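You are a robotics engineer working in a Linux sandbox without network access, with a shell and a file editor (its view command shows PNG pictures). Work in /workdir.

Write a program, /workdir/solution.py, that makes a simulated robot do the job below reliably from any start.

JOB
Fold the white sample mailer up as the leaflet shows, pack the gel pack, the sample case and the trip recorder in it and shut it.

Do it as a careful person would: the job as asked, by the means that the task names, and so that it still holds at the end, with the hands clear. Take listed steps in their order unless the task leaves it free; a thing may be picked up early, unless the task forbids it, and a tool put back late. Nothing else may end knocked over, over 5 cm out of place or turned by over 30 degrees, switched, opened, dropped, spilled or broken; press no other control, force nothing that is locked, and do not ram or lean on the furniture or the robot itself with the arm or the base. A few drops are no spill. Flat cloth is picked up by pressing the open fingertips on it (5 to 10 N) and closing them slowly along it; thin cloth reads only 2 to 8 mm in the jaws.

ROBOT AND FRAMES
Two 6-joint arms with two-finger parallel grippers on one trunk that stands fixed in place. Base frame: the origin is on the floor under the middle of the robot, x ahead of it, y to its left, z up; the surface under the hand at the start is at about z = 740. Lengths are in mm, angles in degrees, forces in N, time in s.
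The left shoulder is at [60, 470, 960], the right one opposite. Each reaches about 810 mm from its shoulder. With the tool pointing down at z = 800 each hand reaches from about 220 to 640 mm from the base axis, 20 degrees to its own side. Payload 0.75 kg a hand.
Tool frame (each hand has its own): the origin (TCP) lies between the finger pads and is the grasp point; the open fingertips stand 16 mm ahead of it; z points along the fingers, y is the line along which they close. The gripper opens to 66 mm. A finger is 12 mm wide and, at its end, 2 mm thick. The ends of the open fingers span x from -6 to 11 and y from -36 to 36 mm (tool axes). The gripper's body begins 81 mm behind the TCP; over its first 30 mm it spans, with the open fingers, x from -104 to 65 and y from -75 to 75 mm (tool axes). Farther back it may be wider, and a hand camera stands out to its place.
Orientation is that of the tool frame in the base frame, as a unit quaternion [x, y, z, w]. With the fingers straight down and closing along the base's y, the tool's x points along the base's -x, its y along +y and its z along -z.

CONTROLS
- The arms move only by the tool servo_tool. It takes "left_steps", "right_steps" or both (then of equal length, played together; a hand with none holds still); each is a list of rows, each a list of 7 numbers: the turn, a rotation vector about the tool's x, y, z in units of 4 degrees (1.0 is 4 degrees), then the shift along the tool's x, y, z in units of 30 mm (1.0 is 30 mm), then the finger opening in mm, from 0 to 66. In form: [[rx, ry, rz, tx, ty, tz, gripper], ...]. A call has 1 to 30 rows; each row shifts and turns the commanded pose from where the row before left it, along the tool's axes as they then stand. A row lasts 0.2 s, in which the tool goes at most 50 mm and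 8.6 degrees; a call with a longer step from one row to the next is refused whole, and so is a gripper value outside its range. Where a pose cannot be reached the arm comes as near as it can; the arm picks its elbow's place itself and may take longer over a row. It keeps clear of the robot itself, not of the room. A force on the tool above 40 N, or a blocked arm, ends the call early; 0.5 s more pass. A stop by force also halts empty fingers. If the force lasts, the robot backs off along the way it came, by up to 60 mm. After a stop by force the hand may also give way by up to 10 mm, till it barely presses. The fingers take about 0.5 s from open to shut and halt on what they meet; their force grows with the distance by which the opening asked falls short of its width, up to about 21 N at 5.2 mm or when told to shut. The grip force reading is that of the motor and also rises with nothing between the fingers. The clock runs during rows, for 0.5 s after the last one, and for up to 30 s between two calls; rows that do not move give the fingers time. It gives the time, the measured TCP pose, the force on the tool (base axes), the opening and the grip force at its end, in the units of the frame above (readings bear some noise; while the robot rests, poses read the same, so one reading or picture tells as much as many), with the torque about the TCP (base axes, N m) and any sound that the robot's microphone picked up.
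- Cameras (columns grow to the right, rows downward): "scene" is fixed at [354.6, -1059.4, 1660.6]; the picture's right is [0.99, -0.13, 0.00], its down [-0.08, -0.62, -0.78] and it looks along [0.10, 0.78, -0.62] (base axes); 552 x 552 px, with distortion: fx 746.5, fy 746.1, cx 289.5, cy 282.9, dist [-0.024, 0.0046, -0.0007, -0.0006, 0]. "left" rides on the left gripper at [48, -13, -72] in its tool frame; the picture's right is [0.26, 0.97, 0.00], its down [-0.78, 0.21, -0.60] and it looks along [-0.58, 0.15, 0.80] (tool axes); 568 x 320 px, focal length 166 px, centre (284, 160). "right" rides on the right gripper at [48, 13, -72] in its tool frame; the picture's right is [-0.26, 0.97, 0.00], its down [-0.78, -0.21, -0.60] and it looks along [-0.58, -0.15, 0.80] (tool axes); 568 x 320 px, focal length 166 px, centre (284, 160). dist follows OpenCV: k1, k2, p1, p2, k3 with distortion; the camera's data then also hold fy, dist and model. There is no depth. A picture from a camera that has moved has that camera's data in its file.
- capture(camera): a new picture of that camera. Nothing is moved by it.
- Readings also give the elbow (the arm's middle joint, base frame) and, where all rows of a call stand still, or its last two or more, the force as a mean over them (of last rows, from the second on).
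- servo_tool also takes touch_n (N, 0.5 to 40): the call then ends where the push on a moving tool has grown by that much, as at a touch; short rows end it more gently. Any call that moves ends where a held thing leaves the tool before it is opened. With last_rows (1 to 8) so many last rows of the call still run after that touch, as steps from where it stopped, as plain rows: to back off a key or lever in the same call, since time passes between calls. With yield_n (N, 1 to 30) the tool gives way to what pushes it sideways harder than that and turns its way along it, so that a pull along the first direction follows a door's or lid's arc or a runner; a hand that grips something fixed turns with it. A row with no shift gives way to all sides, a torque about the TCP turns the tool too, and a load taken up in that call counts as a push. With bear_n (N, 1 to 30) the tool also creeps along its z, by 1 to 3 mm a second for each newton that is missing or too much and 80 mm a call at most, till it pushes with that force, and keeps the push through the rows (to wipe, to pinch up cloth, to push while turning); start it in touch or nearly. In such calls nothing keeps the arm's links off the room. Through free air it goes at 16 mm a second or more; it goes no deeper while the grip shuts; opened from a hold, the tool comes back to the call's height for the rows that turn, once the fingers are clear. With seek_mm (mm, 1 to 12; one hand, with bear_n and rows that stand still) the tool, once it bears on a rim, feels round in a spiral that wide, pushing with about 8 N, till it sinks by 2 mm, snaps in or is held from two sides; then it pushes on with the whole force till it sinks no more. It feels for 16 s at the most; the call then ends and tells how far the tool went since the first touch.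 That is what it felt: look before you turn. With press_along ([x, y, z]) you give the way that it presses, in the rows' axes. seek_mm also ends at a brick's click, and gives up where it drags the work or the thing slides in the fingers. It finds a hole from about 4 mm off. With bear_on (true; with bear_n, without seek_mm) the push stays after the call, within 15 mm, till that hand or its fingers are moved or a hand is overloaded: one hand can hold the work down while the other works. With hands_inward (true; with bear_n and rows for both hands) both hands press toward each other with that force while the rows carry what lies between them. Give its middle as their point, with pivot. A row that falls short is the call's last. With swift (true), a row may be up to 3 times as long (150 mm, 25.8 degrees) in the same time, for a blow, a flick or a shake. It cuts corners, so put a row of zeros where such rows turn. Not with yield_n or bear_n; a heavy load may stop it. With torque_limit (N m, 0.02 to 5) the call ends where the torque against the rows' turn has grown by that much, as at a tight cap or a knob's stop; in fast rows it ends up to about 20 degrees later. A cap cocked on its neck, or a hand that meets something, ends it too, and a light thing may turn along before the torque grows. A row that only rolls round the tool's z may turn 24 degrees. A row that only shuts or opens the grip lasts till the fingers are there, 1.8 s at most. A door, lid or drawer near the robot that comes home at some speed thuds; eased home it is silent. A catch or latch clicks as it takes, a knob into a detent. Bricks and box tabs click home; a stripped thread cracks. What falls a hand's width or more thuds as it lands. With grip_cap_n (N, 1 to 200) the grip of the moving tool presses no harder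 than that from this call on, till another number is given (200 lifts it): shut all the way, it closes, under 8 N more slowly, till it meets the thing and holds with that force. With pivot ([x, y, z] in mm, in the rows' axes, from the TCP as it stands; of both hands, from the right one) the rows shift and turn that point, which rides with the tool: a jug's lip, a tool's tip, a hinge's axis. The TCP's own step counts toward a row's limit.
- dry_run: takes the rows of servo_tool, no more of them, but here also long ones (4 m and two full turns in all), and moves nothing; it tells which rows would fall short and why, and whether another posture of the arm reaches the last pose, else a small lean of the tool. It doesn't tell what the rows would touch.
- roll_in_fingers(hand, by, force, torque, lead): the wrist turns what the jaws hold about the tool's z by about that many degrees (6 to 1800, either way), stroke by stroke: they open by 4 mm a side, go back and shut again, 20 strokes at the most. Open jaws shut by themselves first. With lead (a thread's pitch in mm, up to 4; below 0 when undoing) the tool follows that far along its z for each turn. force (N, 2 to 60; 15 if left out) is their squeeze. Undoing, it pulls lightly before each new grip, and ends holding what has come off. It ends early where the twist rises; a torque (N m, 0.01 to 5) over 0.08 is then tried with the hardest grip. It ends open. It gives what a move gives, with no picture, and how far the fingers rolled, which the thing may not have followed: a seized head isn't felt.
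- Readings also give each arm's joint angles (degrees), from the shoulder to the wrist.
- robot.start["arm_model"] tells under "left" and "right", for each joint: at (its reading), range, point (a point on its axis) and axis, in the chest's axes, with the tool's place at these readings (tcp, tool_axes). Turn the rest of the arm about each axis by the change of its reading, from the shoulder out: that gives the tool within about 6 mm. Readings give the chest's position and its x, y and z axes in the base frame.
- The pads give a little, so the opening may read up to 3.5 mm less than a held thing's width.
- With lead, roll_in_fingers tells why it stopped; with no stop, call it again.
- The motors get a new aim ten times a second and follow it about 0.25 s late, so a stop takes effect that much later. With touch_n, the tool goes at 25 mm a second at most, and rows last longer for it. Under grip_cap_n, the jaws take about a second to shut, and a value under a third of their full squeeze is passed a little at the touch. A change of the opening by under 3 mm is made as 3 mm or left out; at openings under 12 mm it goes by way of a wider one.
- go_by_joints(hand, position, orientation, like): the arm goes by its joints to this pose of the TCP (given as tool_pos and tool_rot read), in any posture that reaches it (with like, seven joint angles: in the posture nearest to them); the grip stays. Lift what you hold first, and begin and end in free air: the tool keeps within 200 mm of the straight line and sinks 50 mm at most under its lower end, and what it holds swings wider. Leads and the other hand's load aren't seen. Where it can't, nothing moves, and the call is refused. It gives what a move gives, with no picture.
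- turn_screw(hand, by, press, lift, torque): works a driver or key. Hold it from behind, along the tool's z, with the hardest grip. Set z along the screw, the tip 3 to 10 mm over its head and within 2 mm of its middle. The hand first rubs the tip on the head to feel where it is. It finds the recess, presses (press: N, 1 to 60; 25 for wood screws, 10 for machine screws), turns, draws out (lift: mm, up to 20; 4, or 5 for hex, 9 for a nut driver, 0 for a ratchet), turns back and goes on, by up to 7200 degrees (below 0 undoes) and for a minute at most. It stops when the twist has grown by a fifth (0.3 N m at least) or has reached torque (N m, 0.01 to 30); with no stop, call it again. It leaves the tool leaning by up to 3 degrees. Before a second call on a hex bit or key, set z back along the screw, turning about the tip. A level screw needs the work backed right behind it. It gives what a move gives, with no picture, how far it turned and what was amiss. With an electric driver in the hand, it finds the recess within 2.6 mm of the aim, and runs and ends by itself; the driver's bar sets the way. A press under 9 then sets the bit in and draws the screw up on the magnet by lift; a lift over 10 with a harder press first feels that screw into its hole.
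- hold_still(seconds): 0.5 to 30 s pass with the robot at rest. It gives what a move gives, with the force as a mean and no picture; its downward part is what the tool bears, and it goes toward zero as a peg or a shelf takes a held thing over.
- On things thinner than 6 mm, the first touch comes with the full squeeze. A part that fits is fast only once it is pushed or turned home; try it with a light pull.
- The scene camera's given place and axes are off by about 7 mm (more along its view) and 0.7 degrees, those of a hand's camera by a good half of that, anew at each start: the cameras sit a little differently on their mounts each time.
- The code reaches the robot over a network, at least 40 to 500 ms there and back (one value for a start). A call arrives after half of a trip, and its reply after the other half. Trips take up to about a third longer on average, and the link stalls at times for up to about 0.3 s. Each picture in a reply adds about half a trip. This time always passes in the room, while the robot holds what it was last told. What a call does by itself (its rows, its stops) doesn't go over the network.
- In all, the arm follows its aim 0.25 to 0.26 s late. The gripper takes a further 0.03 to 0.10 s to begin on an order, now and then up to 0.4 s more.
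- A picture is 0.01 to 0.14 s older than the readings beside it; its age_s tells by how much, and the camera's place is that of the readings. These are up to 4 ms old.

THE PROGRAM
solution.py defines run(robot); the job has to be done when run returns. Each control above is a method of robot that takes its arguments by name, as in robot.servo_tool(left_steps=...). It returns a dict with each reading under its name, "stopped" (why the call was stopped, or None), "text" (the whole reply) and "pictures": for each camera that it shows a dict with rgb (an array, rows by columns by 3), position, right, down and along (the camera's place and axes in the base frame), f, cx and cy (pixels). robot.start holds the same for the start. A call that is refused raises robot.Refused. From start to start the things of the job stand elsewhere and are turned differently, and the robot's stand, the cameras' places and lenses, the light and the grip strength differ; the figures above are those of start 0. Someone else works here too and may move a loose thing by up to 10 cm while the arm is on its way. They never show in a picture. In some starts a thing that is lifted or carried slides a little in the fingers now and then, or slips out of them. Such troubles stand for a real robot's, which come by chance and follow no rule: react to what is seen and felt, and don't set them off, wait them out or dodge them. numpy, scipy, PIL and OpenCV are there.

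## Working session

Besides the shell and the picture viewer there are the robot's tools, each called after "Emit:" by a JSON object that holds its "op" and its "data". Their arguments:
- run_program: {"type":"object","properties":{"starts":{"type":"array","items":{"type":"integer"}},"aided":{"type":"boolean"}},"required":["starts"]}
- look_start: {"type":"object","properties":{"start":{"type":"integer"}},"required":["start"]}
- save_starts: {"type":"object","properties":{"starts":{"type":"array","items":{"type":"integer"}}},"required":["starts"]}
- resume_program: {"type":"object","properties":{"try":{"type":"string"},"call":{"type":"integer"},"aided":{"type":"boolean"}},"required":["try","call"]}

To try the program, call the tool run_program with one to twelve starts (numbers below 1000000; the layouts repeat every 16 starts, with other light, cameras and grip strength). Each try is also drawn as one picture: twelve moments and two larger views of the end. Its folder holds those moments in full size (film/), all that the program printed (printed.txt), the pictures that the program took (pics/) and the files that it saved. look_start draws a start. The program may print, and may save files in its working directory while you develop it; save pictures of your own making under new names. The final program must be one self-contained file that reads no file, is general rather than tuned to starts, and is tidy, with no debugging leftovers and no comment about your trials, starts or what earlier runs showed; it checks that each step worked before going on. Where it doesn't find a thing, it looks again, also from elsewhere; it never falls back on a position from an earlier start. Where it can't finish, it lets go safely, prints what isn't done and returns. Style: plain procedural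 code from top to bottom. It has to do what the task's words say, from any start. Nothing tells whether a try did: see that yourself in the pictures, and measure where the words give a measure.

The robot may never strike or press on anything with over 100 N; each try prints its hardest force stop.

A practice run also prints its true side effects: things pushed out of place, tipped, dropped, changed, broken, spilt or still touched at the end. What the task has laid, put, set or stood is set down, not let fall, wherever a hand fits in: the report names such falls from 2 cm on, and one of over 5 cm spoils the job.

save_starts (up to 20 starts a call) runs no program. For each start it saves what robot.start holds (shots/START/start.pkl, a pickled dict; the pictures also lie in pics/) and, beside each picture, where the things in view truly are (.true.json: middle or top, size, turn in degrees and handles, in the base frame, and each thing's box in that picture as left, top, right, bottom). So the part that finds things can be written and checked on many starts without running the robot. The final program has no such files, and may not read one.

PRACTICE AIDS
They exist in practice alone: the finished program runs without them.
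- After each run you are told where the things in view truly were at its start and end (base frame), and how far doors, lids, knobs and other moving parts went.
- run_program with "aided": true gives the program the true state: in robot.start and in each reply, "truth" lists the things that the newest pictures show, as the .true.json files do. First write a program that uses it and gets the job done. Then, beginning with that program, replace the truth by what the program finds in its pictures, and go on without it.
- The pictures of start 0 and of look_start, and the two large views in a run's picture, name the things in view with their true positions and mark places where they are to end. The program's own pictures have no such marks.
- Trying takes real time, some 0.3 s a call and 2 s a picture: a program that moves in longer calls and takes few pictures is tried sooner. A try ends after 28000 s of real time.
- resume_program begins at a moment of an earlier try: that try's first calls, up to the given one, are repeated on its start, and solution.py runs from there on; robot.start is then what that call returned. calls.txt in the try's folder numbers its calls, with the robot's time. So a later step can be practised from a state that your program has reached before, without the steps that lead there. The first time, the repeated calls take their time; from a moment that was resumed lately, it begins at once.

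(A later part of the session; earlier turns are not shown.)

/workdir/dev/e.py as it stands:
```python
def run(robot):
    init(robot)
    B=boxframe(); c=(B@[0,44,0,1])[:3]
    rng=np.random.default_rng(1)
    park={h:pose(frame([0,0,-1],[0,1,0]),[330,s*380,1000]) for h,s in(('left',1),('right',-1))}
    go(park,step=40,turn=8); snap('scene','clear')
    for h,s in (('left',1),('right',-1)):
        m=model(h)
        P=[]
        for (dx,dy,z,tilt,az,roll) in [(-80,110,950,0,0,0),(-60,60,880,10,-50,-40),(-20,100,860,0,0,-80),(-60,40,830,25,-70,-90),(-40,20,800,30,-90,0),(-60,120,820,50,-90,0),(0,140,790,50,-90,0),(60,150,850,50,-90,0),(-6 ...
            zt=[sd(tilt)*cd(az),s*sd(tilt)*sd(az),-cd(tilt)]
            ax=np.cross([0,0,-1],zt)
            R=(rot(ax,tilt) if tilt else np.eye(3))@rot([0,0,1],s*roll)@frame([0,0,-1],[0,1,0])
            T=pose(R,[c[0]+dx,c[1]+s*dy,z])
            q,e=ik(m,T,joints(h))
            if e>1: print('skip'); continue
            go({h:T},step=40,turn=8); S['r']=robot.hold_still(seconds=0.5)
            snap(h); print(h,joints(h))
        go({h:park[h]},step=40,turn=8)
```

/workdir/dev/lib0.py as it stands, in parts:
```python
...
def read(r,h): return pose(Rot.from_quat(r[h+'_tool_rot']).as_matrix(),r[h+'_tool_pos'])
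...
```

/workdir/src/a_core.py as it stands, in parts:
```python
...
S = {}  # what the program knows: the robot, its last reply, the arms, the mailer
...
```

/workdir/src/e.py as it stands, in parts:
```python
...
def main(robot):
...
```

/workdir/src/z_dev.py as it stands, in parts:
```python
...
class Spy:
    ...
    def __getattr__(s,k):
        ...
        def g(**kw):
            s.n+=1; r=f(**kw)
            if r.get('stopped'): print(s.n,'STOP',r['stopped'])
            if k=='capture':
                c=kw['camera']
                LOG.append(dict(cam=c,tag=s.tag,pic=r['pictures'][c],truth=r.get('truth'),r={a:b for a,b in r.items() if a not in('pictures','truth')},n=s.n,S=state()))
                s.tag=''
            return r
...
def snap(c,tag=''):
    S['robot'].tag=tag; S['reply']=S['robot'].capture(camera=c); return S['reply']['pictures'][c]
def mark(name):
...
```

Emit:
{"op": "run_program", "data": {"starts": [0,3,5,6,8,11], "aided": true}}

```text
start 0: the program crashed; ended at 11 s after 4 calls; force stops 0; side effects: none; picture: runs/011_start0/film.png
truly, at the start (base frame, mm): white sample mailer middle [473.0, -107.0, 741.0], turned 6.0 degrees; gel pack middle [532.0, 362.0, 751.0], turned 54.0 degrees; white sample mailer inside top [473.0, -106.0, 743.0], turned 6.0 degrees; sample case middle [680.0, -339.0, 752.0], turned 163.0 degrees; trip recorder middle [451.0, -367.0, 749.0], turned -35.0 degrees; white sample mailer inner wall middle [487.0, -234.0, 741.0], turned to 0.0 degrees (shut 90.0, open 0.0); white sample mailer wall top middle [484.0, -210.0, 741.0], turned to -0.0 degrees (shut 90.0, open 0.0); white sample mailer left lid wing middle [355.0, 35.0, 741.0], turned to 0.0 degrees (shut 90.0, open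 0.0); white sample mailer front wall middle [482.0, -185.0, 741.0], turned to -0.0 degrees (shut 90.0, open 0.0); white sample mailer lid flap middle [450.0, 111.0, 741.0], turned to 0.0 degrees (shut 90.0, open 0.0); white sample mailer left front ear middle [370.0, -199.0, 741.0], turned to -0.0 degrees (shut 90.0, open 0.0); white sample mailer lid middle [457.0, 43.0, 741.0], turned to -0.0 degrees (shut 90.0, open 0.0); white sample mailer left back ear middle [353.0, -42.0, 741.0], turned to 0.0 degrees (shut 90.0, open 0.0); white sample mailer back wall middle [465.0, -30.0, 741.0], turned to -0.0 degrees (shut 90.0, open 0.0); white sample mailer right front ear middle [594.0, -175.0, 741.0], turned to -0.0 degrees (shut 90.0, open 0.0); white sample mailer left side middle [361.0, -119.0, 741.0], turned to 0.0 degrees (shut 90.0, open 0.0)
truly, at the end (base frame, mm): white sample mailer middle [473.0, -107.0, 741.0], turned 6.0 degrees; gel pack middle [532.0, 362.0, 751.0], turned 54.0 degrees; white sample mailer inside top [473.0, -106.0, 743.0], turned 6.0 degrees; sample case middle [680.0, -339.0, 752.0], turned 163.0 degrees; trip recorder middle [451.0, -367.0, 749.0], turned -35.0 degrees; white sample mailer lid middle [457.0, 43.0, 741.0], turned to -0.0 degrees (shut 90.0, open 0.0); white sample mailer back wall middle [465.0, -30.0, 741.0], turned to -0.0 degrees (shut 90.0, open 0.0); white sample mailer left lid wing middle [355.0, 35.0, 741.0], turned to 0.0 degrees (shut 90.0, open 0.0); white sample mailer left back ear middle [353.0, -42.0, 741.0], turned to 0.0 degrees (shut 90.0, open 0.0); white sample mailer lid flap middle [450.0, 111.0, 741.0], turned to 0.0 degrees (shut 90.0, open 0.0); white sample mailer left side middle [361.0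, -119.0, 741.0], turned to 0.0 degrees (shut 90.0, open 0.0); white sample mailer right lid wing middle [559.0, 56.0, 741.0], turned to 0.0 degrees (shut 90.0, open 0.0); white sample mailer right back ear middle [577.0, -18.0, 741.0], turned to 0.0 degrees (shut 90.0, open 0.0); white sample mailer right side middle [586.0, -95.0, 741.0], turned to 0.0 degrees (shut 90.0, open 0.0); white sample mailer front wall middle [482.0, -185.0, 741.0], turned to -0.0 degrees (shut 90.0, open 0.0); white sample mailer left front ear middle [370.0, -199.0, 741.0], turned to -0.0 degrees (shut 90.0, open 0.0)
truly, parts that move: white sample mailer inner wall turns from 90 (shut) to 0 (open) degrees: 0 at the start, 0 to 0 on the way, 0 at the end; white sample mailer wall top turns from 90 (shut) to 0 (open) degrees: -0 at the start, -0 to -0 on the way, -0 at the end; white sample mailer left lid wing turns from 90 (shut) to 0 (open) degrees: 0 at the start, 0 to 0 on the way, 0 at the end; white sample mailer front wall turns from 90 (shut) to 0 (open) degrees: -0 at the start, -0 to -0 on the way, -0 at the end; white sample mailer lid flap turns from 90 (shut) to 0 (open) degrees: 0 at the start, 0 to 0 on the way, 0 at the end; white sample mailer left front ear turns from 90 (shut) to 0 (open) degrees: -0 at the start, -0 to -0 on the way, -0 at the end; white sample mailer lid turns from 90 (shut) to 0 (open) degrees: -0 at the start, -0 to -0 on the way, -0 at the end; white sample mailer left back ear turns from 90 (shut) to 0 (open) degrees: 0 at the start, 0 to 0 on the way, 0 at the end
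Traceback (most recent call last):
  File "solution.py", line 335, in run
    try: main(robot)
         ~~~~^^^^^^^
  File "solution.py", line 353, in main
    snap(h); e1=difference(T,where(h)); print(h[0],S[h]['q'],e0,e1[:3],round(S['reply']['time_s']-t0,2))
                             ~~~~~^^^
  File "solution.py", line 190, in where
    T = true_pose(hand, read_joints(hand))
                        ~~~~~~~~~~~^^^^^^
  File "solution.py", line 185, in read_joints
    return backward(hand, read_pose(hand), np.array(S['reply'][hand + '_joint angles'])[JOINTS])[0]
                          ~~~~~~~~~^^^^^^
  File "solution.py", line 181, in read_pose
    return pose(Rotation.from_quat(reply[hand + '_tool_rot']).as_matrix(), reply[hand + '_tool_pos'])
                                   ~~~~~^^^^^^^^^^^^^^^^^^^^
KeyError: 'left_tool_rot'

start 3: the program crashed; ended at 9 s after 4 calls; force stops 0; side effects: none; picture: runs/011_start3/film.png
truly, at the start (base frame, mm): white sample mailer middle [391.0, -35.0, 741.0], turned -17.0 degrees; gel pack middle [458.0, 293.0, 751.0], turned -65.0 degrees; white sample mailer inside top [391.0, -33.0, 743.0], turned -17.0 degrees; sample case middle [498.0, -301.0, 752.0], turned 46.0 degrees; trip recorder middle [362.0, -284.0, 749.0], turned -139.0 degrees; white sample mailer left back ear middle [305.0, 72.0, 741.0], turned to 0.0 degrees (shut 90.0, open 0.0); white sample mailer inner wall middle [354.0, -157.0, 741.0], turned to 0.0 degrees (shut 90.0, open 0.0); white sample mailer left lid wing middle [337.0, 142.0, 741.0], turned to 0.0 degrees (shut 90.0, open 0.0); white sample mailer wall top middle [361.0, -134.0, 741.0], turned to -0.0 degrees (shut 90.0, open 0.0); white sample mailer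 back wall middle [413.0, 40.0, 741.0], turned to -0.0 degrees (shut 90.0, open 0.0); white sample mailer front wall middle [368.0, -110.0, 741.0], turned to -0.0 degrees (shut 90.0, open 0.0); white sample mailer lid middle [434.0, 110.0, 741.0], turned to -0.0 degrees (shut 90.0, open 0.0); white sample mailer left side middle [282.0, -2.0, 741.0], turned to 0.0 degrees (shut 90.0, open 0.0); white sample mailer right front ear middle [476.0, -144.0, 741.0], turned to -0.0 degrees (shut 90.0, open 0.0); white sample mailer lid flap middle [454.0, 176.0, 741.0], turned to 0.0 degrees (shut 90.0, open 0.0); white sample mailer left front ear middle [259.0, -79.0, 741.0], turned to -0.0 degrees (shut 90.0, open 0.0)
truly, at the end (base frame, mm): white sample mailer middle [391.0, -35.0, 741.0], turned -17.0 degrees; gel pack middle [458.0, 293.0, 751.0], turned -65.0 degrees; white sample mailer inside top [391.0, -33.0, 743.0], turned -17.0 degrees; sample case middle [498.0, -301.0, 752.0], turned 46.0 degrees; trip recorder middle [362.0, -284.0, 749.0], turned -139.0 degrees; white sample mailer left back ear middle [305.0, 72.0, 741.0], turned to 0.0 degrees (shut 90.0, open 0.0); white sample mailer back wall middle [413.0, 40.0, 741.0], turned to -0.0 degrees (shut 90.0, open 0.0); white sample mailer left lid wing middle [337.0, 142.0, 741.0], turned to 0.0 degrees (shut 90.0, open 0.0); white sample mailer lid middle [434.0, 110.0, 741.0], turned to -0.0 degrees (shut 90.0, open 0.0); white sample mailer left side middle [282.0, -2.0, 741.0], turned to 0.0 degrees (shut 90.0, open 0.0); white sample mailer lid flap middle [454.0, 176.0, 741.0], turned to 0.0 degrees (shut 90.0, open 0.0); white sample mailer right back ear middle [521.0, 7.0, 741.0], turned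 to 0.0 degrees (shut 90.0, open 0.0); white sample mailer right lid wing middle [533.0, 83.0, 741.0], turned to 0.0 degrees (shut 90.0, open 0.0); white sample mailer left front ear middle [259.0, -79.0, 741.0], turned to -0.0 degrees (shut 90.0, open 0.0); white sample mailer front wall middle [368.0, -110.0, 741.0], turned to -0.0 degrees (shut 90.0, open 0.0); white sample mailer right side middle [499.0, -67.0, 741.0], turned to 0.0 degrees (shut 90.0, open 0.0)
truly, parts that move: white sample mailer left back ear turns from 90 (shut) to 0 (open) degrees: 0 at the start, 0 to 0 on the way, 0 at the end; white sample mailer inner wall turns from 90 (shut) to 0 (open) degrees: 0 at the start, 0 to 0 on the way, 0 at the end; white sample mailer left lid wing turns from 90 (shut) to 0 (open) degrees: 0 at the start, 0 to 0 on the way, 0 at the end; white sample mailer wall top turns from 90 (shut) to 0 (open) degrees: -0 at the start, -0 to -0 on the way, -0 at the end; white sample mailer back wall turns from 90 (shut) to 0 (open) degrees: -0 at the start, -0 to -0 on the way, -0 at the end; white sample mailer front wall turns from 90 (shut) to 0 (open) degrees: -0 at the start, -0 to -0 on the way, -0 at the end; white sample mailer lid turns from 90 (shut) to 0 (open) degrees: -0 at the start, -0 to -0 on the way, -0 at the end; white sample mailer left side turns from 90 (shut) to 0 (open) degrees: 0 at the start, 0 to 0 on the way, 0 at the end
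Traceback (most recent call last):
  File "solution.py", line 335, in run
    try: main(robot)
         ~~~~^^^^^^^
  File "solution.py", line 353, in main
    snap(h); e1=difference(T,where(h)); print(h[0],S[h]['q'],e0,e1[:3],round(S['reply']['time_s']-t0,2))
                             ~~~~~^^^
  File "solution.py", line 190, in where
    T = true_pose(hand, read_joints(hand))
                        ~~~~~~~~~~~^^^^^^
  File "solution.py", line 185, in read_joints
    return backward(hand, read_pose(hand), np.array(S['reply'][hand + '_joint angles'])[JOINTS])[0]
                          ~~~~~~~~~^^^^^^
  File "solution.py", line 181, in read_pose
    return pose(Rotation.from_quat(reply[hand + '_tool_rot']).as_matrix(), reply[hand + '_tool_pos'])
                                   ~~~~~^^^^^^^^^^^^^^^^^^^^
KeyError: 'left_tool_rot'

start 5: the program crashed; ended at 9 s after 4 calls; force stops 0; side effects: none; picture: runs/011_start5/film.png
truly, at the start (base frame, mm): white sample mailer middle [461.0, -30.0, 741.0], turned -9.0 degrees; gel pack middle [395.0, 380.0, 751.0], turned -162.0 degrees; white sample mailer inside top [461.0, -28.0, 743.0], turned -9.0 degrees; sample case middle [540.0, -251.0, 752.0], turned 103.0 degrees; trip recorder middle [274.0, -225.0, 749.0], turned -16.0 degrees; white sample mailer left lid wing middle [383.0, 138.0, 741.0], turned to 0.0 degrees (shut 90.0, open 0.0); white sample mailer left back ear middle [361.0, 64.0, 741.0], turned to 0.0 degrees (shut 90.0, open 0.0); white sample mailer lid middle [484.0, 120.0, 741.0], turned to -0.0 degrees (shut 90.0, open 0.0); white sample mailer lid flap middle [495.0, 187.0, 741.0], turned to 0.0 degrees (shut 90.0, open 0.0); white sample mailer back wall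 middle [473.0, 47.0, 741.0], turned to -0.0 degrees (shut 90.0, open 0.0); white sample mailer left side middle [349.0, -12.0, 741.0], turned to 0.0 degrees (shut 90.0, open 0.0); white sample mailer right lid wing middle [586.0, 106.0, 741.0], turned to 0.0 degrees (shut 90.0, open 0.0); white sample mailer left front ear middle [337.0, -92.0, 741.0], turned to -0.0 degrees (shut 90.0, open 0.0); white sample mailer right back ear middle [584.0, 29.0, 741.0], turned to 0.0 degrees (shut 90.0, open 0.0); white sample mailer inner wall middle [441.0, -156.0, 741.0], turned to 0.0 degrees (shut 90.0, open 0.0); white sample mailer wall top middle [445.0, -132.0, 741.0], turned to -0.0 degrees (shut 90.0, open 0.0)
truly, at the end (base frame, mm): white sample mailer middle [461.0, -30.0, 741.0], turned -9.0 degrees; gel pack middle [395.0, 380.0, 751.0], turned -162.0 degrees; white sample mailer inside top [461.0, -28.0, 743.0], turned -9.0 degrees; sample case middle [540.0, -251.0, 752.0], turned 103.0 degrees; trip recorder middle [274.0, -225.0, 749.0], turned -16.0 degrees; white sample mailer left back ear middle [361.0, 64.0, 741.0], turned to 0.0 degrees (shut 90.0, open 0.0); white sample mailer back wall middle [473.0, 47.0, 741.0], turned to -0.0 degrees (shut 90.0, open 0.0); white sample mailer lid middle [484.0, 120.0, 741.0], turned to -0.0 degrees (shut 90.0, open 0.0); white sample mailer left side middle [349.0, -12.0, 741.0], turned to 0.0 degrees (shut 90.0, open 0.0); white sample mailer lid flap middle [495.0, 187.0, 741.0], turned to 0.0 degrees (shut 90.0, open 0.0); white sample mailer right lid wing middle [586.0, 106.0, 741.0], turned to 0.0 degrees (shut 90.0, open 0.0); white sample mailer right back ear middle [584.0, 29.0, 741.0], turned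 to 0.0 degrees (shut 90.0, open 0.0); white sample mailer left front ear middle [337.0, -92.0, 741.0], turned to -0.0 degrees (shut 90.0, open 0.0); white sample mailer front wall middle [449.0, -107.0, 741.0], turned to -0.0 degrees (shut 90.0, open 0.0); white sample mailer right side middle [573.0, -47.0, 741.0], turned to 0.0 degrees (shut 90.0, open 0.0); white sample mailer wall top middle [445.0, -132.0, 741.0], turned to -0.0 degrees (shut 90.0, open 0.0)
truly, parts that move: white sample mailer left lid wing turns from 90 (shut) to 0 (open) degrees: 0 at the start, 0 to 0 on the way, 0 at the end; white sample mailer left back ear turns from 90 (shut) to 0 (open) degrees: 0 at the start, 0 to 0 on the way, 0 at the end; white sample mailer lid turns from 90 (shut) to 0 (open) degrees: -0 at the start, -0 to -0 on the way, -0 at the end; white sample mailer lid flap turns from 90 (shut) to 0 (open) degrees: 0 at the start, 0 to 0 on the way, 0 at the end; white sample mailer back wall turns from 90 (shut) to 0 (open) degrees: -0 at the start, -0 to -0 on the way, -0 at the end; white sample mailer left side turns from 90 (shut) to 0 (open) degrees: 0 at the start, 0 to 0 on the way, 0 at the end; white sample mailer right lid wing turns from 90 (shut) to 0 (open) degrees: 0 at the start, 0 to 0 on the way, 0 at the end; white sample mailer left front ear turns from 90 (shut) to 0 (open) degrees: -0 at the start, -0 to -0 on the way, -0 at the end
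Traceback (most recent call last):
  File "solution.py", line 335, in run
    try: main(robot)
         ~~~~^^^^^^^
  File "solution.py", line 353, in main
    snap(h); e1=difference(T,where(h)); print(h[0],S[h]['q'],e0,e1[:3],round(S['reply']['time_s']-t0,2))
                             ~~~~~^^^
  File "solution.py", line 190, in where
    T = true_pose(hand, read_joints(hand))
                        ~~~~~~~~~~~^^^^^^
  File "solution.py", line 185, in read_joints
    return backward(hand, read_pose(hand), np.array(S['reply'][hand + '_joint angles'])[JOINTS])[0]
                          ~~~~~~~~~^^^^^^
  File "solution.py", line 181, in read_pose
    return pose(Rotation.from_quat(reply[hand + '_tool_rot']).as_matrix(), reply[hand + '_tool_pos'])
                                   ~~~~~^^^^^^^^^^^^^^^^^^^^
KeyError: 'left_tool_rot'

start 6: the program crashed; ended at 10 s after 4 calls; force stops 0; side effects: none; picture: runs/011_start6/film.png
truly, at the start (base frame, mm): white sample mailer middle [419.0, 45.0, 741.0], turned -156.0 degrees; gel pack middle [404.0, 300.0, 751.0], turned 131.0 degrees; white sample mailer inside top [419.0, 44.0, 743.0], turned -156.0 degrees; sample case middle [384.0, -262.0, 752.0], turned -138.0 degrees; trip recorder middle [487.0, -329.0, 749.0], turned -108.0 degrees; white sample mailer inner wall middle [368.0, 162.0, 741.0], turned to 0.0 degrees (shut 90.0, open 0.0); white sample mailer wall top middle [378.0, 140.0, 741.0], turned to -0.0 degrees (shut 90.0, open 0.0); white sample mailer front wall middle [388.0, 117.0, 741.0], turned to -0.0 degrees (shut 90.0, open 0.0); white sample mailer right front ear middle [283.0, 74.0, 741.0], turned to -0.0 degrees (shut 90.0, open 0.0); white sample mailer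 right back ear middle [346.0, -71.0, 741.0], turned to 0.0 degrees (shut 90.0, open 0.0); white sample mailer right lid wing middle [386.0, -137.0, 741.0], turned to 0.0 degrees (shut 90.0, open 0.0); white sample mailer right side middle [315.0, 0.0, 741.0], turned to 0.0 degrees (shut 90.0, open 0.0); white sample mailer left front ear middle [490.0, 164.0, 741.0], turned to -0.0 degrees (shut 90.0, open 0.0); white sample mailer lid middle [479.0, -93.0, 741.0], turned to -0.0 degrees (shut 90.0, open 0.0); white sample mailer back wall middle [450.0, -27.0, 741.0], turned to -0.0 degrees (shut 90.0, open 0.0); white sample mailer lid flap middle [506.0, -156.0, 741.0], turned to 0.0 degrees (shut 90.0, open 0.0)
truly, at the end (base frame, mm): white sample mailer middle [419.0, 45.0, 741.0], turned -156.0 degrees; gel pack middle [404.0, 300.0, 751.0], turned 131.0 degrees; white sample mailer inside top [419.0, 44.0, 743.0], turned -156.0 degrees; sample case middle [384.0, -262.0, 752.0], turned -138.0 degrees; trip recorder middle [487.0, -329.0, 749.0], turned -108.0 degrees; white sample mailer front wall middle [388.0, 117.0, 741.0], turned to -0.0 degrees (shut 90.0, open 0.0); white sample mailer wall top middle [378.0, 140.0, 741.0], turned to -0.0 degrees (shut 90.0, open 0.0); white sample mailer inner wall middle [368.0, 162.0, 741.0], turned to 0.0 degrees (shut 90.0, open 0.0); white sample mailer right side middle [315.0, 0.0, 741.0], turned to 0.0 degrees (shut 90.0, open 0.0); white sample mailer back wall middle [450.0, -27.0, 741.0], turned to -0.0 degrees (shut 90.0, open 0.0); white sample mailer left side middle [523.0, 90.0, 741.0], turned to 0.0 degrees (shut 90.0, open 0.0); white sample mailer left front ear middle [490.0, 164.0, 741.0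], turned to -0.0 degrees (shut 90.0, open 0.0); white sample mailer right back ear middle [346.0, -71.0, 741.0], turned to 0.0 degrees (shut 90.0, open 0.0); white sample mailer left back ear middle [553.0, 19.0, 741.0], turned to 0.0 degrees (shut 90.0, open 0.0); white sample mailer lid middle [479.0, -93.0, 741.0], turned to -0.0 degrees (shut 90.0, open 0.0); white sample mailer right lid wing middle [386.0, -137.0, 741.0], turned to 0.0 degrees (shut 90.0, open 0.0)
truly, parts that move: white sample mailer inner wall turns from 90 (shut) to 0 (open) degrees: 0 at the start, 0 to 0 on the way, 0 at the end; white sample mailer wall top turns from 90 (shut) to 0 (open) degrees: -0 at the start, -0 to -0 on the way, -0 at the end; white sample mailer front wall turns from 90 (shut) to 0 (open) degrees: -0 at the start, -0 to -0 on the way, -0 at the end; white sample mailer right front ear turns from 90 (shut) to 0 (open) degrees: -0 at the start, -0 to -0 on the way, -0 at the end; white sample mailer right back ear turns from 90 (shut) to 0 (open) degrees: 0 at the start, 0 to 0 on the way, 0 at the end; white sample mailer right lid wing turns from 90 (shut) to 0 (open) degrees: 0 at the start, 0 to 0 on the way, 0 at the end; white sample mailer right side turns from 90 (shut) to 0 (open) degrees: 0 at the start, 0 to 0 on the way, 0 at the end; white sample mailer left front ear turns from 90 (shut) to 0 (open) degrees: -0 at the start, -0 to -0 on the way, -0 at the end
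Traceback (most recent call last):
  File "solution.py", line 335, in run
    try: main(robot)
         ~~~~^^^^^^^
  File "solution.py", line 353, in main
    snap(h); e1=difference(T,where(h)); print(h[0],S[h]['q'],e0,e1[:3],round(S['reply']['time_s']-t0,2))
                             ~~~~~^^^
  File "solution.py", line 190, in where
    T = true_pose(hand, read_joints(hand))
                        ~~~~~~~~~~~^^^^^^
  File "solution.py", line 185, in read_joints
    return backward(hand, read_pose(hand), np.array(S['reply'][hand + '_joint angles'])[JOINTS])[0]
                          ~~~~~~~~~^^^^^^
  File "solution.py", line 181, in read_pose
    return pose(Rotation.from_quat(reply[hand + '_tool_rot']).as_matrix(), reply[hand + '_tool_pos'])
                                   ~~~~~^^^^^^^^^^^^^^^^^^^^
KeyError: 'left_tool_rot'

start 8: the program crashed; ended at 9 s after 4 calls; force stops 0; side effects: none; picture: runs/011_start8/film.png
truly, at the start (base frame, mm): white sample mailer middle [425.0, -4.0, 741.0], turned -177.0 degrees; gel pack middle [634.0, 300.0, 751.0], turned -144.0 degrees; white sample mailer inside top [425.0, -6.0, 743.0], turned -177.0 degrees; sample case middle [555.0, -348.0, 752.0], turned 13.0 degrees; trip recorder middle [647.0, -151.0, 749.0], turned -116.0 degrees; white sample mailer right front ear middle [308.0, 71.0, 741.0], turned to -0.0 degrees (shut 90.0, open 0.0); white sample mailer inner wall middle [419.0, 123.0, 741.0], turned to 0.0 degrees (shut 90.0, open 0.0); white sample mailer wall top middle [420.0, 99.0, 741.0], turned to -0.0 degrees (shut 90.0, open 0.0); white sample mailer front wall middle [421.0, 74.0, 741.0], turned to -0.0 degrees (shut 90.0, open 0.0); white sample mailer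 right side middle [312.0, -10.0, 741.0], turned to 0.0 degrees (shut 90.0, open 0.0); white sample mailer right lid wing middle [329.0, -163.0, 741.0], turned to 0.0 degrees (shut 90.0, open 0.0); white sample mailer right back ear middle [315.0, -87.0, 741.0], turned to 0.0 degrees (shut 90.0, open 0.0); white sample mailer lid middle [432.0, -155.0, 741.0], turned to -0.0 degrees (shut 90.0, open 0.0); white sample mailer left front ear middle [534.0, 81.0, 741.0], turned to -0.0 degrees (shut 90.0, open 0.0); white sample mailer lid flap middle [435.0, -224.0, 741.0], turned to 0.0 degrees (shut 90.0, open 0.0); white sample mailer back wall middle [428.0, -83.0, 741.0], turned to -0.0 degrees (shut 90.0, open 0.0)
truly, at the end (base frame, mm): white sample mailer middle [425.0, -4.0, 741.0], turned -177.0 degrees; gel pack middle [634.0, 300.0, 751.0], turned -144.0 degrees; white sample mailer inside top [425.0, -6.0, 743.0], turned -177.0 degrees; sample case middle [555.0, -348.0, 752.0], turned 13.0 degrees; trip recorder middle [647.0, -151.0, 749.0], turned -116.0 degrees; white sample mailer right side middle [312.0, -10.0, 741.0], turned to 0.0 degrees (shut 90.0, open 0.0); white sample mailer front wall middle [421.0, 74.0, 741.0], turned to -0.0 degrees (shut 90.0, open 0.0); white sample mailer right front ear middle [308.0, 71.0, 741.0], turned to -0.0 degrees (shut 90.0, open 0.0); white sample mailer wall top middle [420.0, 99.0, 741.0], turned to -0.0 degrees (shut 90.0, open 0.0); white sample mailer back wall middle [428.0, -83.0, 741.0], turned to -0.0 degrees (shut 90.0, open 0.0); white sample mailer right back ear middle [315.0, -87.0, 741.0], turned to 0.0 degrees (shut 90.0, open 0.0); white sample mailer inner wall middle [419.0, 123.0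, 741.0], turned to 0.0 degrees (shut 90.0, open 0.0); white sample mailer left side middle [538.0, 1.0, 741.0], turned to 0.0 degrees (shut 90.0, open 0.0); white sample mailer left front ear middle [534.0, 81.0, 741.0], turned to -0.0 degrees (shut 90.0, open 0.0); white sample mailer lid middle [432.0, -155.0, 741.0], turned to -0.0 degrees (shut 90.0, open 0.0); white sample mailer right lid wing middle [329.0, -163.0, 741.0], turned to 0.0 degrees (shut 90.0, open 0.0)
truly, parts that move: white sample mailer right front ear turns from 90 (shut) to 0 (open) degrees: -0 at the start, -0 to -0 on the way, -0 at the end; white sample mailer inner wall turns from 90 (shut) to 0 (open) degrees: 0 at the start, 0 to 0 on the way, 0 at the end; white sample mailer wall top turns from 90 (shut) to 0 (open) degrees: -0 at the start, -0 to -0 on the way, -0 at the end; white sample mailer front wall turns from 90 (shut) to 0 (open) degrees: -0 at the start, -0 to -0 on the way, -0 at the end; white sample mailer right side turns from 90 (shut) to 0 (open) degrees: 0 at the start, 0 to 0 on the way, 0 at the end; white sample mailer right lid wing turns from 90 (shut) to 0 (open) degrees: 0 at the start, 0 to 0 on the way, 0 at the end; white sample mailer right back ear turns from 90 (shut) to 0 (open) degrees: 0 at the start, 0 to 0 on the way, 0 at the end; white sample mailer lid turns from 90 (shut) to 0 (open) degrees: -0 at the start, -0 to -0 on the way, -0 at the end
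Traceback (most recent call last):
  File "solution.py", line 335, in run
    try: main(robot)
         ~~~~^^^^^^^
  File "solution.py", line 353, in main
    snap(h); e1=difference(T,where(h)); print(h[0],S[h]['q'],e0,e1[:3],round(S['reply']['time_s']-t0,2))
                             ~~~~~^^^
  File "solution.py", line 190, in where
    T = true_pose(hand, read_joints(hand))
                        ~~~~~~~~~~~^^^^^^
  File "solution.py", line 185, in read_joints
    return backward(hand, read_pose(hand), np.array(S['reply'][hand + '_joint angles'])[JOINTS])[0]
                          ~~~~~~~~~^^^^^^
  File "solution.py", line 181, in read_pose
    return pose(Rotation.from_quat(reply[hand + '_tool_rot']).as_matrix(), reply[hand + '_tool_pos'])
                                   ~~~~~^^^^^^^^^^^^^^^^^^^^
KeyError: 'left_tool_rot'

start 11: the program crashed; ended at 10 s after 4 calls; force stops 0; side effects: none; picture: runs/011_start11/film.png
truly, at the start (base frame, mm): white sample mailer middle [428.0, 15.0, 741.0], turned -10.0 degrees; gel pack middle [493.0, 303.0, 751.0], turned 84.0 degrees; white sample mailer inside top [429.0, 17.0, 743.0], turned -10.0 degrees; sample case middle [618.0, -248.0, 752.0], turned -77.0 degrees; trip recorder middle [455.0, -215.0, 749.0], turned -50.0 degrees; white sample mailer left back ear middle [330.0, 110.0, 741.0], turned to 0.0 degrees (shut 90.0, open 0.0); white sample mailer inner wall middle [407.0, -111.0, 741.0], turned to 0.0 degrees (shut 90.0, open 0.0); white sample mailer left lid wing middle [353.0, 184.0, 741.0], turned to 0.0 degrees (shut 90.0, open 0.0); white sample mailer left side middle [317.0, 34.0, 741.0], turned to 0.0 degrees (shut 90.0, open 0.0); white sample mailer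 wall top middle [411.0, -87.0, 741.0], turned to -0.0 degrees (shut 90.0, open 0.0); white sample mailer back wall middle [441.0, 92.0, 741.0], turned to -0.0 degrees (shut 90.0, open 0.0); white sample mailer lid middle [453.0, 164.0, 741.0], turned to -0.0 degrees (shut 90.0, open 0.0); white sample mailer front wall middle [415.0, -62.0, 741.0], turned to -0.0 degrees (shut 90.0, open 0.0); white sample mailer right front ear middle [526.0, -83.0, 741.0], turned to -0.0 degrees (shut 90.0, open 0.0); white sample mailer lid flap middle [465.0, 232.0, 741.0], turned to 0.0 degrees (shut 90.0, open 0.0); white sample mailer left front ear middle [304.0, -45.0, 741.0], turned to -0.0 degrees (shut 90.0, open 0.0)
truly, at the end (base frame, mm): white sample mailer middle [428.0, 15.0, 741.0], turned -10.0 degrees; gel pack middle [493.0, 303.0, 751.0], turned 84.0 degrees; white sample mailer inside top [429.0, 17.0, 743.0], turned -10.0 degrees; sample case middle [618.0, -248.0, 752.0], turned -77.0 degrees; trip recorder middle [455.0, -215.0, 749.0], turned -50.0 degrees; white sample mailer left back ear middle [330.0, 110.0, 741.0], turned to 0.0 degrees (shut 90.0, open 0.0); white sample mailer back wall middle [441.0, 92.0, 741.0], turned to -0.0 degrees (shut 90.0, open 0.0); white sample mailer left lid wing middle [353.0, 184.0, 741.0], turned to 0.0 degrees (shut 90.0, open 0.0); white sample mailer lid middle [453.0, 164.0, 741.0], turned to -0.0 degrees (shut 90.0, open 0.0); white sample mailer left side middle [317.0, 34.0, 741.0], turned to 0.0 degrees (shut 90.0, open 0.0); white sample mailer lid flap middle [465.0, 232.0, 741.0], turned to 0.0 degrees (shut 90.0, open 0.0); white sample mailer right lid wing middle [555.0, 150.0, 741.0], turned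 to 0.0 degrees (shut 90.0, open 0.0); white sample mailer right back ear middle [552.0, 73.0, 741.0], turned to 0.0 degrees (shut 90.0, open 0.0); white sample mailer left front ear middle [304.0, -45.0, 741.0], turned to -0.0 degrees (shut 90.0, open 0.0); white sample mailer front wall middle [415.0, -62.0, 741.0], turned to -0.0 degrees (shut 90.0, open 0.0); white sample mailer right side middle [540.0, -4.0, 741.0], turned to 0.0 degrees (shut 90.0, open 0.0)
truly, parts that move: white sample mailer left back ear turns from 90 (shut) to 0 (open) degrees: 0 at the start, 0 to 0 on the way, 0 at the end; white sample mailer inner wall turns from 90 (shut) to 0 (open) degrees: 0 at the start, 0 to 0 on the way, 0 at the end; white sample mailer left lid wing turns from 90 (shut) to 0 (open) degrees: 0 at the start, 0 to 0 on the way, 0 at the end; white sample mailer left side turns from 90 (shut) to 0 (open) degrees: 0 at the start, 0 to 0 on the way, 0 at the end; white sample mailer wall top turns from 90 (shut) to 0 (open) degrees: -0 at the start, -0 to -0 on the way, -0 at the end; white sample mailer back wall turns from 90 (shut) to 0 (open) degrees: -0 at the start, -0 to -0 on the way, -0 at the end; white sample mailer lid turns from 90 (shut) to 0 (open) degrees: -0 at the start, -0 to -0 on the way, -0 at the end; white sample mailer front wall turns from 90 (shut) to 0 (open) degrees: -0 at the start, -0 to -0 on the way, -0 at the end
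Traceback (most recent call last):
  File "solution.py", line 335, in run
    try: main(robot)
         ~~~~^^^^^^^
  File "solution.py", line 353, in main
    snap(h); e1=difference(T,where(h)); print(h[0],S[h]['q'],e0,e1[:3],round(S['reply']['time_s']-t0,2))
                             ~~~~~^^^
  File "solution.py", line 190, in where
    T = true_pose(hand, read_joints(hand))
                        ~~~~~~~~~~~^^^^^^
  File "solution.py", line 185, in read_joints
    return backward(hand, read_pose(hand), np.array(S['reply'][hand + '_joint angles'])[JOINTS])[0]
                          ~~~~~~~~~^^^^^^
  File "solution.py", line 181, in read_pose
    return pose(Rotation.from_quat(reply[hand + '_tool_rot']).as_matrix(), reply[hand + '_tool_pos'])
                                   ~~~~~^^^^^^^^^^^^^^^^^^^^
KeyError: 'left_tool_rot'
```

```bash
cd /workdir && python3 - <<'E'
s=open('src/z_dev.py').read()
s=s.replace("S['robot'].tag=tag; S['reply']=S['robot'].capture(camera=c); return S['reply']['pictures'][c]","S['robot'].tag=tag; return S['robot'].capture(camera=c)['pictures'][c]")
s=s.replace("r={a:b for a,b in r.items() if a not in('pictures','truth')}","r={a:b for a,b in S['reply'].items() if a not in('pictures','truth')}")
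s=s.replace("""    try: main(robot)
""","""    try: main(robot)
    except Exception as e:
        import traceback; print('EXC',repr(e),[(f.name,f.lineno) for f in traceback.extract_tb(e.__traceback__)][1:])
""")
open('src/z_dev.py','w').write(s)
E
cat > dev/mock.py <<'E'
"""kinematic mock: python3 dev/mock.py [start]"""
import sys,pickle,json,copy,os,numpy as np
G={}; exec(open('/workdir/solution.py').read(),G)
k=int(sys.argv[1]) if len(sys.argv)>1 else 1
class Mock:
    class Refused(Exception): pass
    def __init__(s):
        s.start=pickle.load(open(f'/workdir/shots/{k}/start.pkl','rb'))
        t=json.load(open(f'/workdir/shots/{k}/pics/000_scene.true.json')); s.start['truth']=t['things'] if isinstance(t,dict) else t
        s.r=copy.deepcopy(s.start); s.T={h:G['pose'](G['Rotation'].from_quat(s.r[h+'_tool_rot']).as_matrix(),s.r[h+'_tool_pos']) for h in('left','right')}; s.rows=0
    def servo_tool(s,**kw):
        for h in s.T:
            rows=kw.get(h+'_steps')
            if not rows: continue
            assert len(rows)<=30
            q=np.array(s.r[h+'_joint angles'])
            for r in rows:
                r=np.array(r); assert np.linalg.norm(r[:3])*4<=8.6 and np.linalg.norm(r[3:6])*30<=50 and 0<=r[6]<=66,r
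                s.T[h]=s.T[h]@G['twist'](np.r_[r[3:6]*30,r[:3]*4]); q[G['JOINTS']],e=G['backward'](h,s.T[h],q[G['JOINTS']])
            s.r[h+'_joint angles']=list(q); s.r[h+'_tool_pos']=list(s.T[h][:3,3]); s.r[h+'_tool_rot']=list(G['Rotation'].from_matrix(s.T[h][:3,:3]).as_quat()); s.r[h+'_finger_gap']=rows[-1][6]; n=len(rows)
        s.r['time_s']+=0.2*n+0.5
        return copy.copy(s.r)
    def hold_still(s,seconds): return copy.copy(s.r)
    def capture(s,camera): return {'pictures':{camera:s.start['pictures'][camera]},'truth':s.start['truth']}
os.makedirs('/tmp/mock',exist_ok=True); os.chdir('/tmp/mock')
m=Mock(); G['run'](m); print('time',m.r['time_s'])
E
cat src/a_core.py src/z_dev.py src/e.py > solution.py; head -c 600 shots/1/pics/000_scene.true.json; echo; python3 dev/mock.py 1 | tail -5
```

```text
{"time_s": 0.0, "things": [{"name": "white sample mailer", "centre": [312.0, -12.0, 741.0], "size": [183.0, 113.0, 3.0], "yaw": -83.0, "tilt": 0, "foot_top_z": [740.0, 743.0], "box": [327, 255, 405, 340]}, {"name": "gel pack", "centre": [385.0, 304.0, 751.0], "size": [44.0, 83.0, 22.0], "yaw": 100.0, "tilt": 0, "foot_top_z": [740.0, 762.0], "box": [230, 422, 297, 463]}, {"name": "white sample mailer inside", "top": [313.0, -11.0, 743.0], "size": [156.0, 76.0], "yaw": -83.0}, {"name": "sample case", "centre": [434.0, -217.0, 752.0], "size": [44.0, 78.0, 24.0], "yaw": 81.0, "tilt": 0, "foot_top_
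skip right -30 60 70
r [ 50.5  28.3 100.   16.2  42.4  72.6] [ 0.2  0.6 -1.1 -0.1 -0.  -0. ] [ 0.2  0.6 -1.1] 0.0
r [ 45.8  13.8 116.6  44.2  25.5 -98.2] [-0.7 -0.5 -0.9  0.1 -0.1 -0. ] [-0.7 -0.5 -0.9] 0.0
5s [-0.7 -0.5 -0.9  0.1 -0.1 -0. ]
time 126.1
```

Emit:
{"op": "run_program", "data": {"starts": [3], "aided": true}}

```text
start 3: the program ran to its end; ended at 143 s after 60 calls; force stops 0; side effects: none; picture: runs/012_start3/film.png
truly, at the start (base frame, mm): white sample mailer middle [391.0, -35.0, 741.0], turned -17.0 degrees; gel pack middle [458.0, 293.0, 751.0], turned -65.0 degrees; white sample mailer inside top [391.0, -33.0, 743.0], turned -17.0 degrees; sample case middle [498.0, -301.0, 752.0], turned 46.0 degrees; trip recorder middle [362.0, -284.0, 749.0], turned -139.0 degrees; white sample mailer left back ear middle [305.0, 72.0, 741.0], turned to 0.0 degrees (shut 90.0, open 0.0); white sample mailer inner wall middle [354.0, -157.0, 741.0], turned to 0.0 degrees (shut 90.0, open 0.0); white sample mailer left lid wing middle [337.0, 142.0, 741.0], turned to 0.0 degrees (shut 90.0, open 0.0); white sample mailer wall top middle [361.0, -134.0, 741.0], turned to -0.0 degrees (shut 90.0, open 0.0); white sample mailer back wall middle [413.0, 40.0, 741.0], turned to -0.0 degrees (shut 90.0, open 0.0); white sample mailer front wall middle [368.0, -110.0, 741.0], turned to -0.0 degrees (shut 90.0, open 0.0); white sample mailer lid middle [434.0, 110.0, 741.0], turned to -0.0 degrees (shut 90.0, open 0.0); white sample mailer left side middle [282.0, -2.0, 741.0], turned to 0.0 degrees (shut 90.0, open 0.0); white sample mailer right front ear middle [476.0, -144.0, 741.0], turned to -0.0 degrees (shut 90.0, open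 0.0); white sample mailer lid flap middle [454.0, 176.0, 741.0], turned to 0.0 degrees (shut 90.0, open 0.0); white sample mailer left front ear middle [259.0, -79.0, 741.0], turned to -0.0 degrees (shut 90.0, open 0.0)
truly, at the end (base frame, mm): white sample mailer middle [391.0, -35.0, 741.0], turned -17.0 degrees; gel pack middle [458.0, 293.0, 751.0], turned -65.0 degrees; white sample mailer inside top [391.0, -33.0, 743.0], turned -17.0 degrees; sample case middle [498.0, -301.0, 752.0], turned 46.0 degrees; trip recorder middle [362.0, -284.0, 749.0], turned -139.0 degrees; white sample mailer inner wall middle [354.0, -157.0, 741.0], turned to 0.0 degrees (shut 90.0, open 0.0); white sample mailer lid flap middle [454.0, 176.0, 741.0], turned to 0.0 degrees (shut 90.0, open 0.0); white sample mailer left lid wing middle [337.0, 142.0, 741.0], turned to 0.0 degrees (shut 90.0, open 0.0)
truly, parts that move: white sample mailer left back ear turns from 90 (shut) to 0 (open) degrees: 0 at the start, 0 to 0 on the way, 0 at the end; white sample mailer inner wall turns from 90 (shut) to 0 (open) degrees: 0 at the start, 0 to 0 on the way, 0 at the end; white sample mailer left lid wing turns from 90 (shut) to 0 (open) degrees: 0 at the start, 0 to 0 on the way, 0 at the end; white sample mailer wall top turns from 90 (shut) to 0 (open) degrees: -0 at the start, -0 to -0 on the way, -0 at the end; white sample mailer back wall turns from 90 (shut) to 0 (open) degrees: -0 at the start, -0 to -0 on the way, -0 at the end; white sample mailer front wall turns from 90 (shut) to 0 (open) degrees: -0 at the start, -0 to -0 on the way, -0 at the end; white sample mailer lid turns from 90 (shut) to 0 (open) degrees: -0 at the start, -0 to -0 on the way, -0 at the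 end; white sample mailer left side turns from 90 (shut) to 0 (open) degrees: 0 at the start, 0 to 0 on the way, 0 at the end
l [53.5 16.5 90.4 -0.  53.2 -0. ] [ 0.8  0.7  0.4  0.3  0.1 -0.3] [0.8 0.7 0.4] 0.0
l [ 52.8  32.5  79.5  -0.   63.  -60. ] [-0.1 -0.4  0.2  0.2  0.2  0.1] [-0.1 -0.4  0.2] 0.0
l [52.8 34.4 80.3  0.1 60.3 69.9] [ 1.   0.5  1.7 -0.2  0.2 -0.3] [1.  0.5 1.7] 0.0
skip left 0 0 110
l [ 28.3  32.5 109.2  79.4  44.1 142.6] [-1.6  2.3  1.5 -0.4 -0.1  0.2] [-1.6  2.3  1.5] 0.0
l [ 29.9  37.1 109.4  87.2  41.4 136. ] [-0.7  1.7  0.7 -0.3 -0.  -0.1] [-0.7  1.7  0.7] 0.0
l [ 26.1  37.  105.3  82.   42.2 -37.8] [ 1.1 -3.8  1.1  0.6  0.1  0.1] [ 1.1 -3.8  1.1] 0.0
l [  31.5   32.   106.1   71.1   40.3 -116.8] [ 1.4 -2.3  1.9  0.3  0.1 -0.2] [ 1.4 -2.3  1.9] 0.0
l [ 68.5  33.3  94.6 -45.9  47.5  98.1] [-1.4 -1.2 -0.4  0.1 -0.3 -0.1] [-1.4 -1.2 -0.4] 0.0
skip left -30 60 70
l [46.3 32.4 92.5 15.1 45.6 74.4] [ 2.5 -1.2  0.4  0.2  0.2  0.1] [ 2.5 -1.2  0.4] 0.0
l [ 42.6  17.6 110.4  40.6  26.8 -93.6] [-0.3 -2.8  0.8  0.3  0.1 -0. ] [-0.3 -2.8  0.8] 0.0
5s [-1.3 -2.   0.3  0.1 -0.   0.1]
r [54.3 18.6 87.2 -0.  54.3 -0. ] [0.6 0.3 0.5 0.1 0.4 0. ] [0.6 0.3 0.5] 0.0
r [ 53.8  34.7  75.7  -0.   64.7 -60. ] [ 1.2 -0.6  0.2 -0.1  0.4  0.1] [ 1.2 -0.6  0.2] 0.0
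r [53.7 36.5 76.4  0.  62.  69.9] [ 0.5 -2.1  3.5  0.5 -0.  -0.1] [ 0.5 -2.1  3.5] 0.0
skip right 0 0 110
r [ 29.8  33.7 106.6  78.4  44.  144.6] [-2.2  2.8  1.7 -0.3 -0.1  0. ] [-2.2  2.8  1.7] 0.0
r [ 31.4  38.1 106.9  86.   41.2 138.2] [-1.9 -0.8 -0.3  0.1 -0.2  0. ] [-1.9 -0.8 -0.3] 0.0
r [ 27.6  38.2 102.7  80.8  42.1 -35.6] [ 0.1  3.1 -0.6 -0.2  0.2 -0.1] [ 0.1  3.1 -0.6] 0.0
r [  32.9   33.4  103.4   69.8   40.4 -114.6] [ 1.9  1.4  1.9 -0.3  0.2  0.1] [1.9 1.4 1.9] 0.0
r [ 69.   34.9  91.5 -45.   48.3  96.4] [-1.3  0.3  1.1 -0.1 -0.3 -0.2] [-1.3  0.3  1.1] 0.0
skip right -30 60 70
r [47.4 34.1 89.2 14.7 47.1 75.1] [-0.9  1.5  0.3 -0.3 -0.2  0.1] [-0.9  1.5  0.3] 0.0
r [ 43.7  19.3 107.6  39.1  27.5 -91.7] [ 2.9  0.8  1.7 -0.3  0.4 -0.2] [2.9 0.8 1.7] 0.0
5s [ 2.4  0.5  1.4 -0.3  0.3 -0.3]
```

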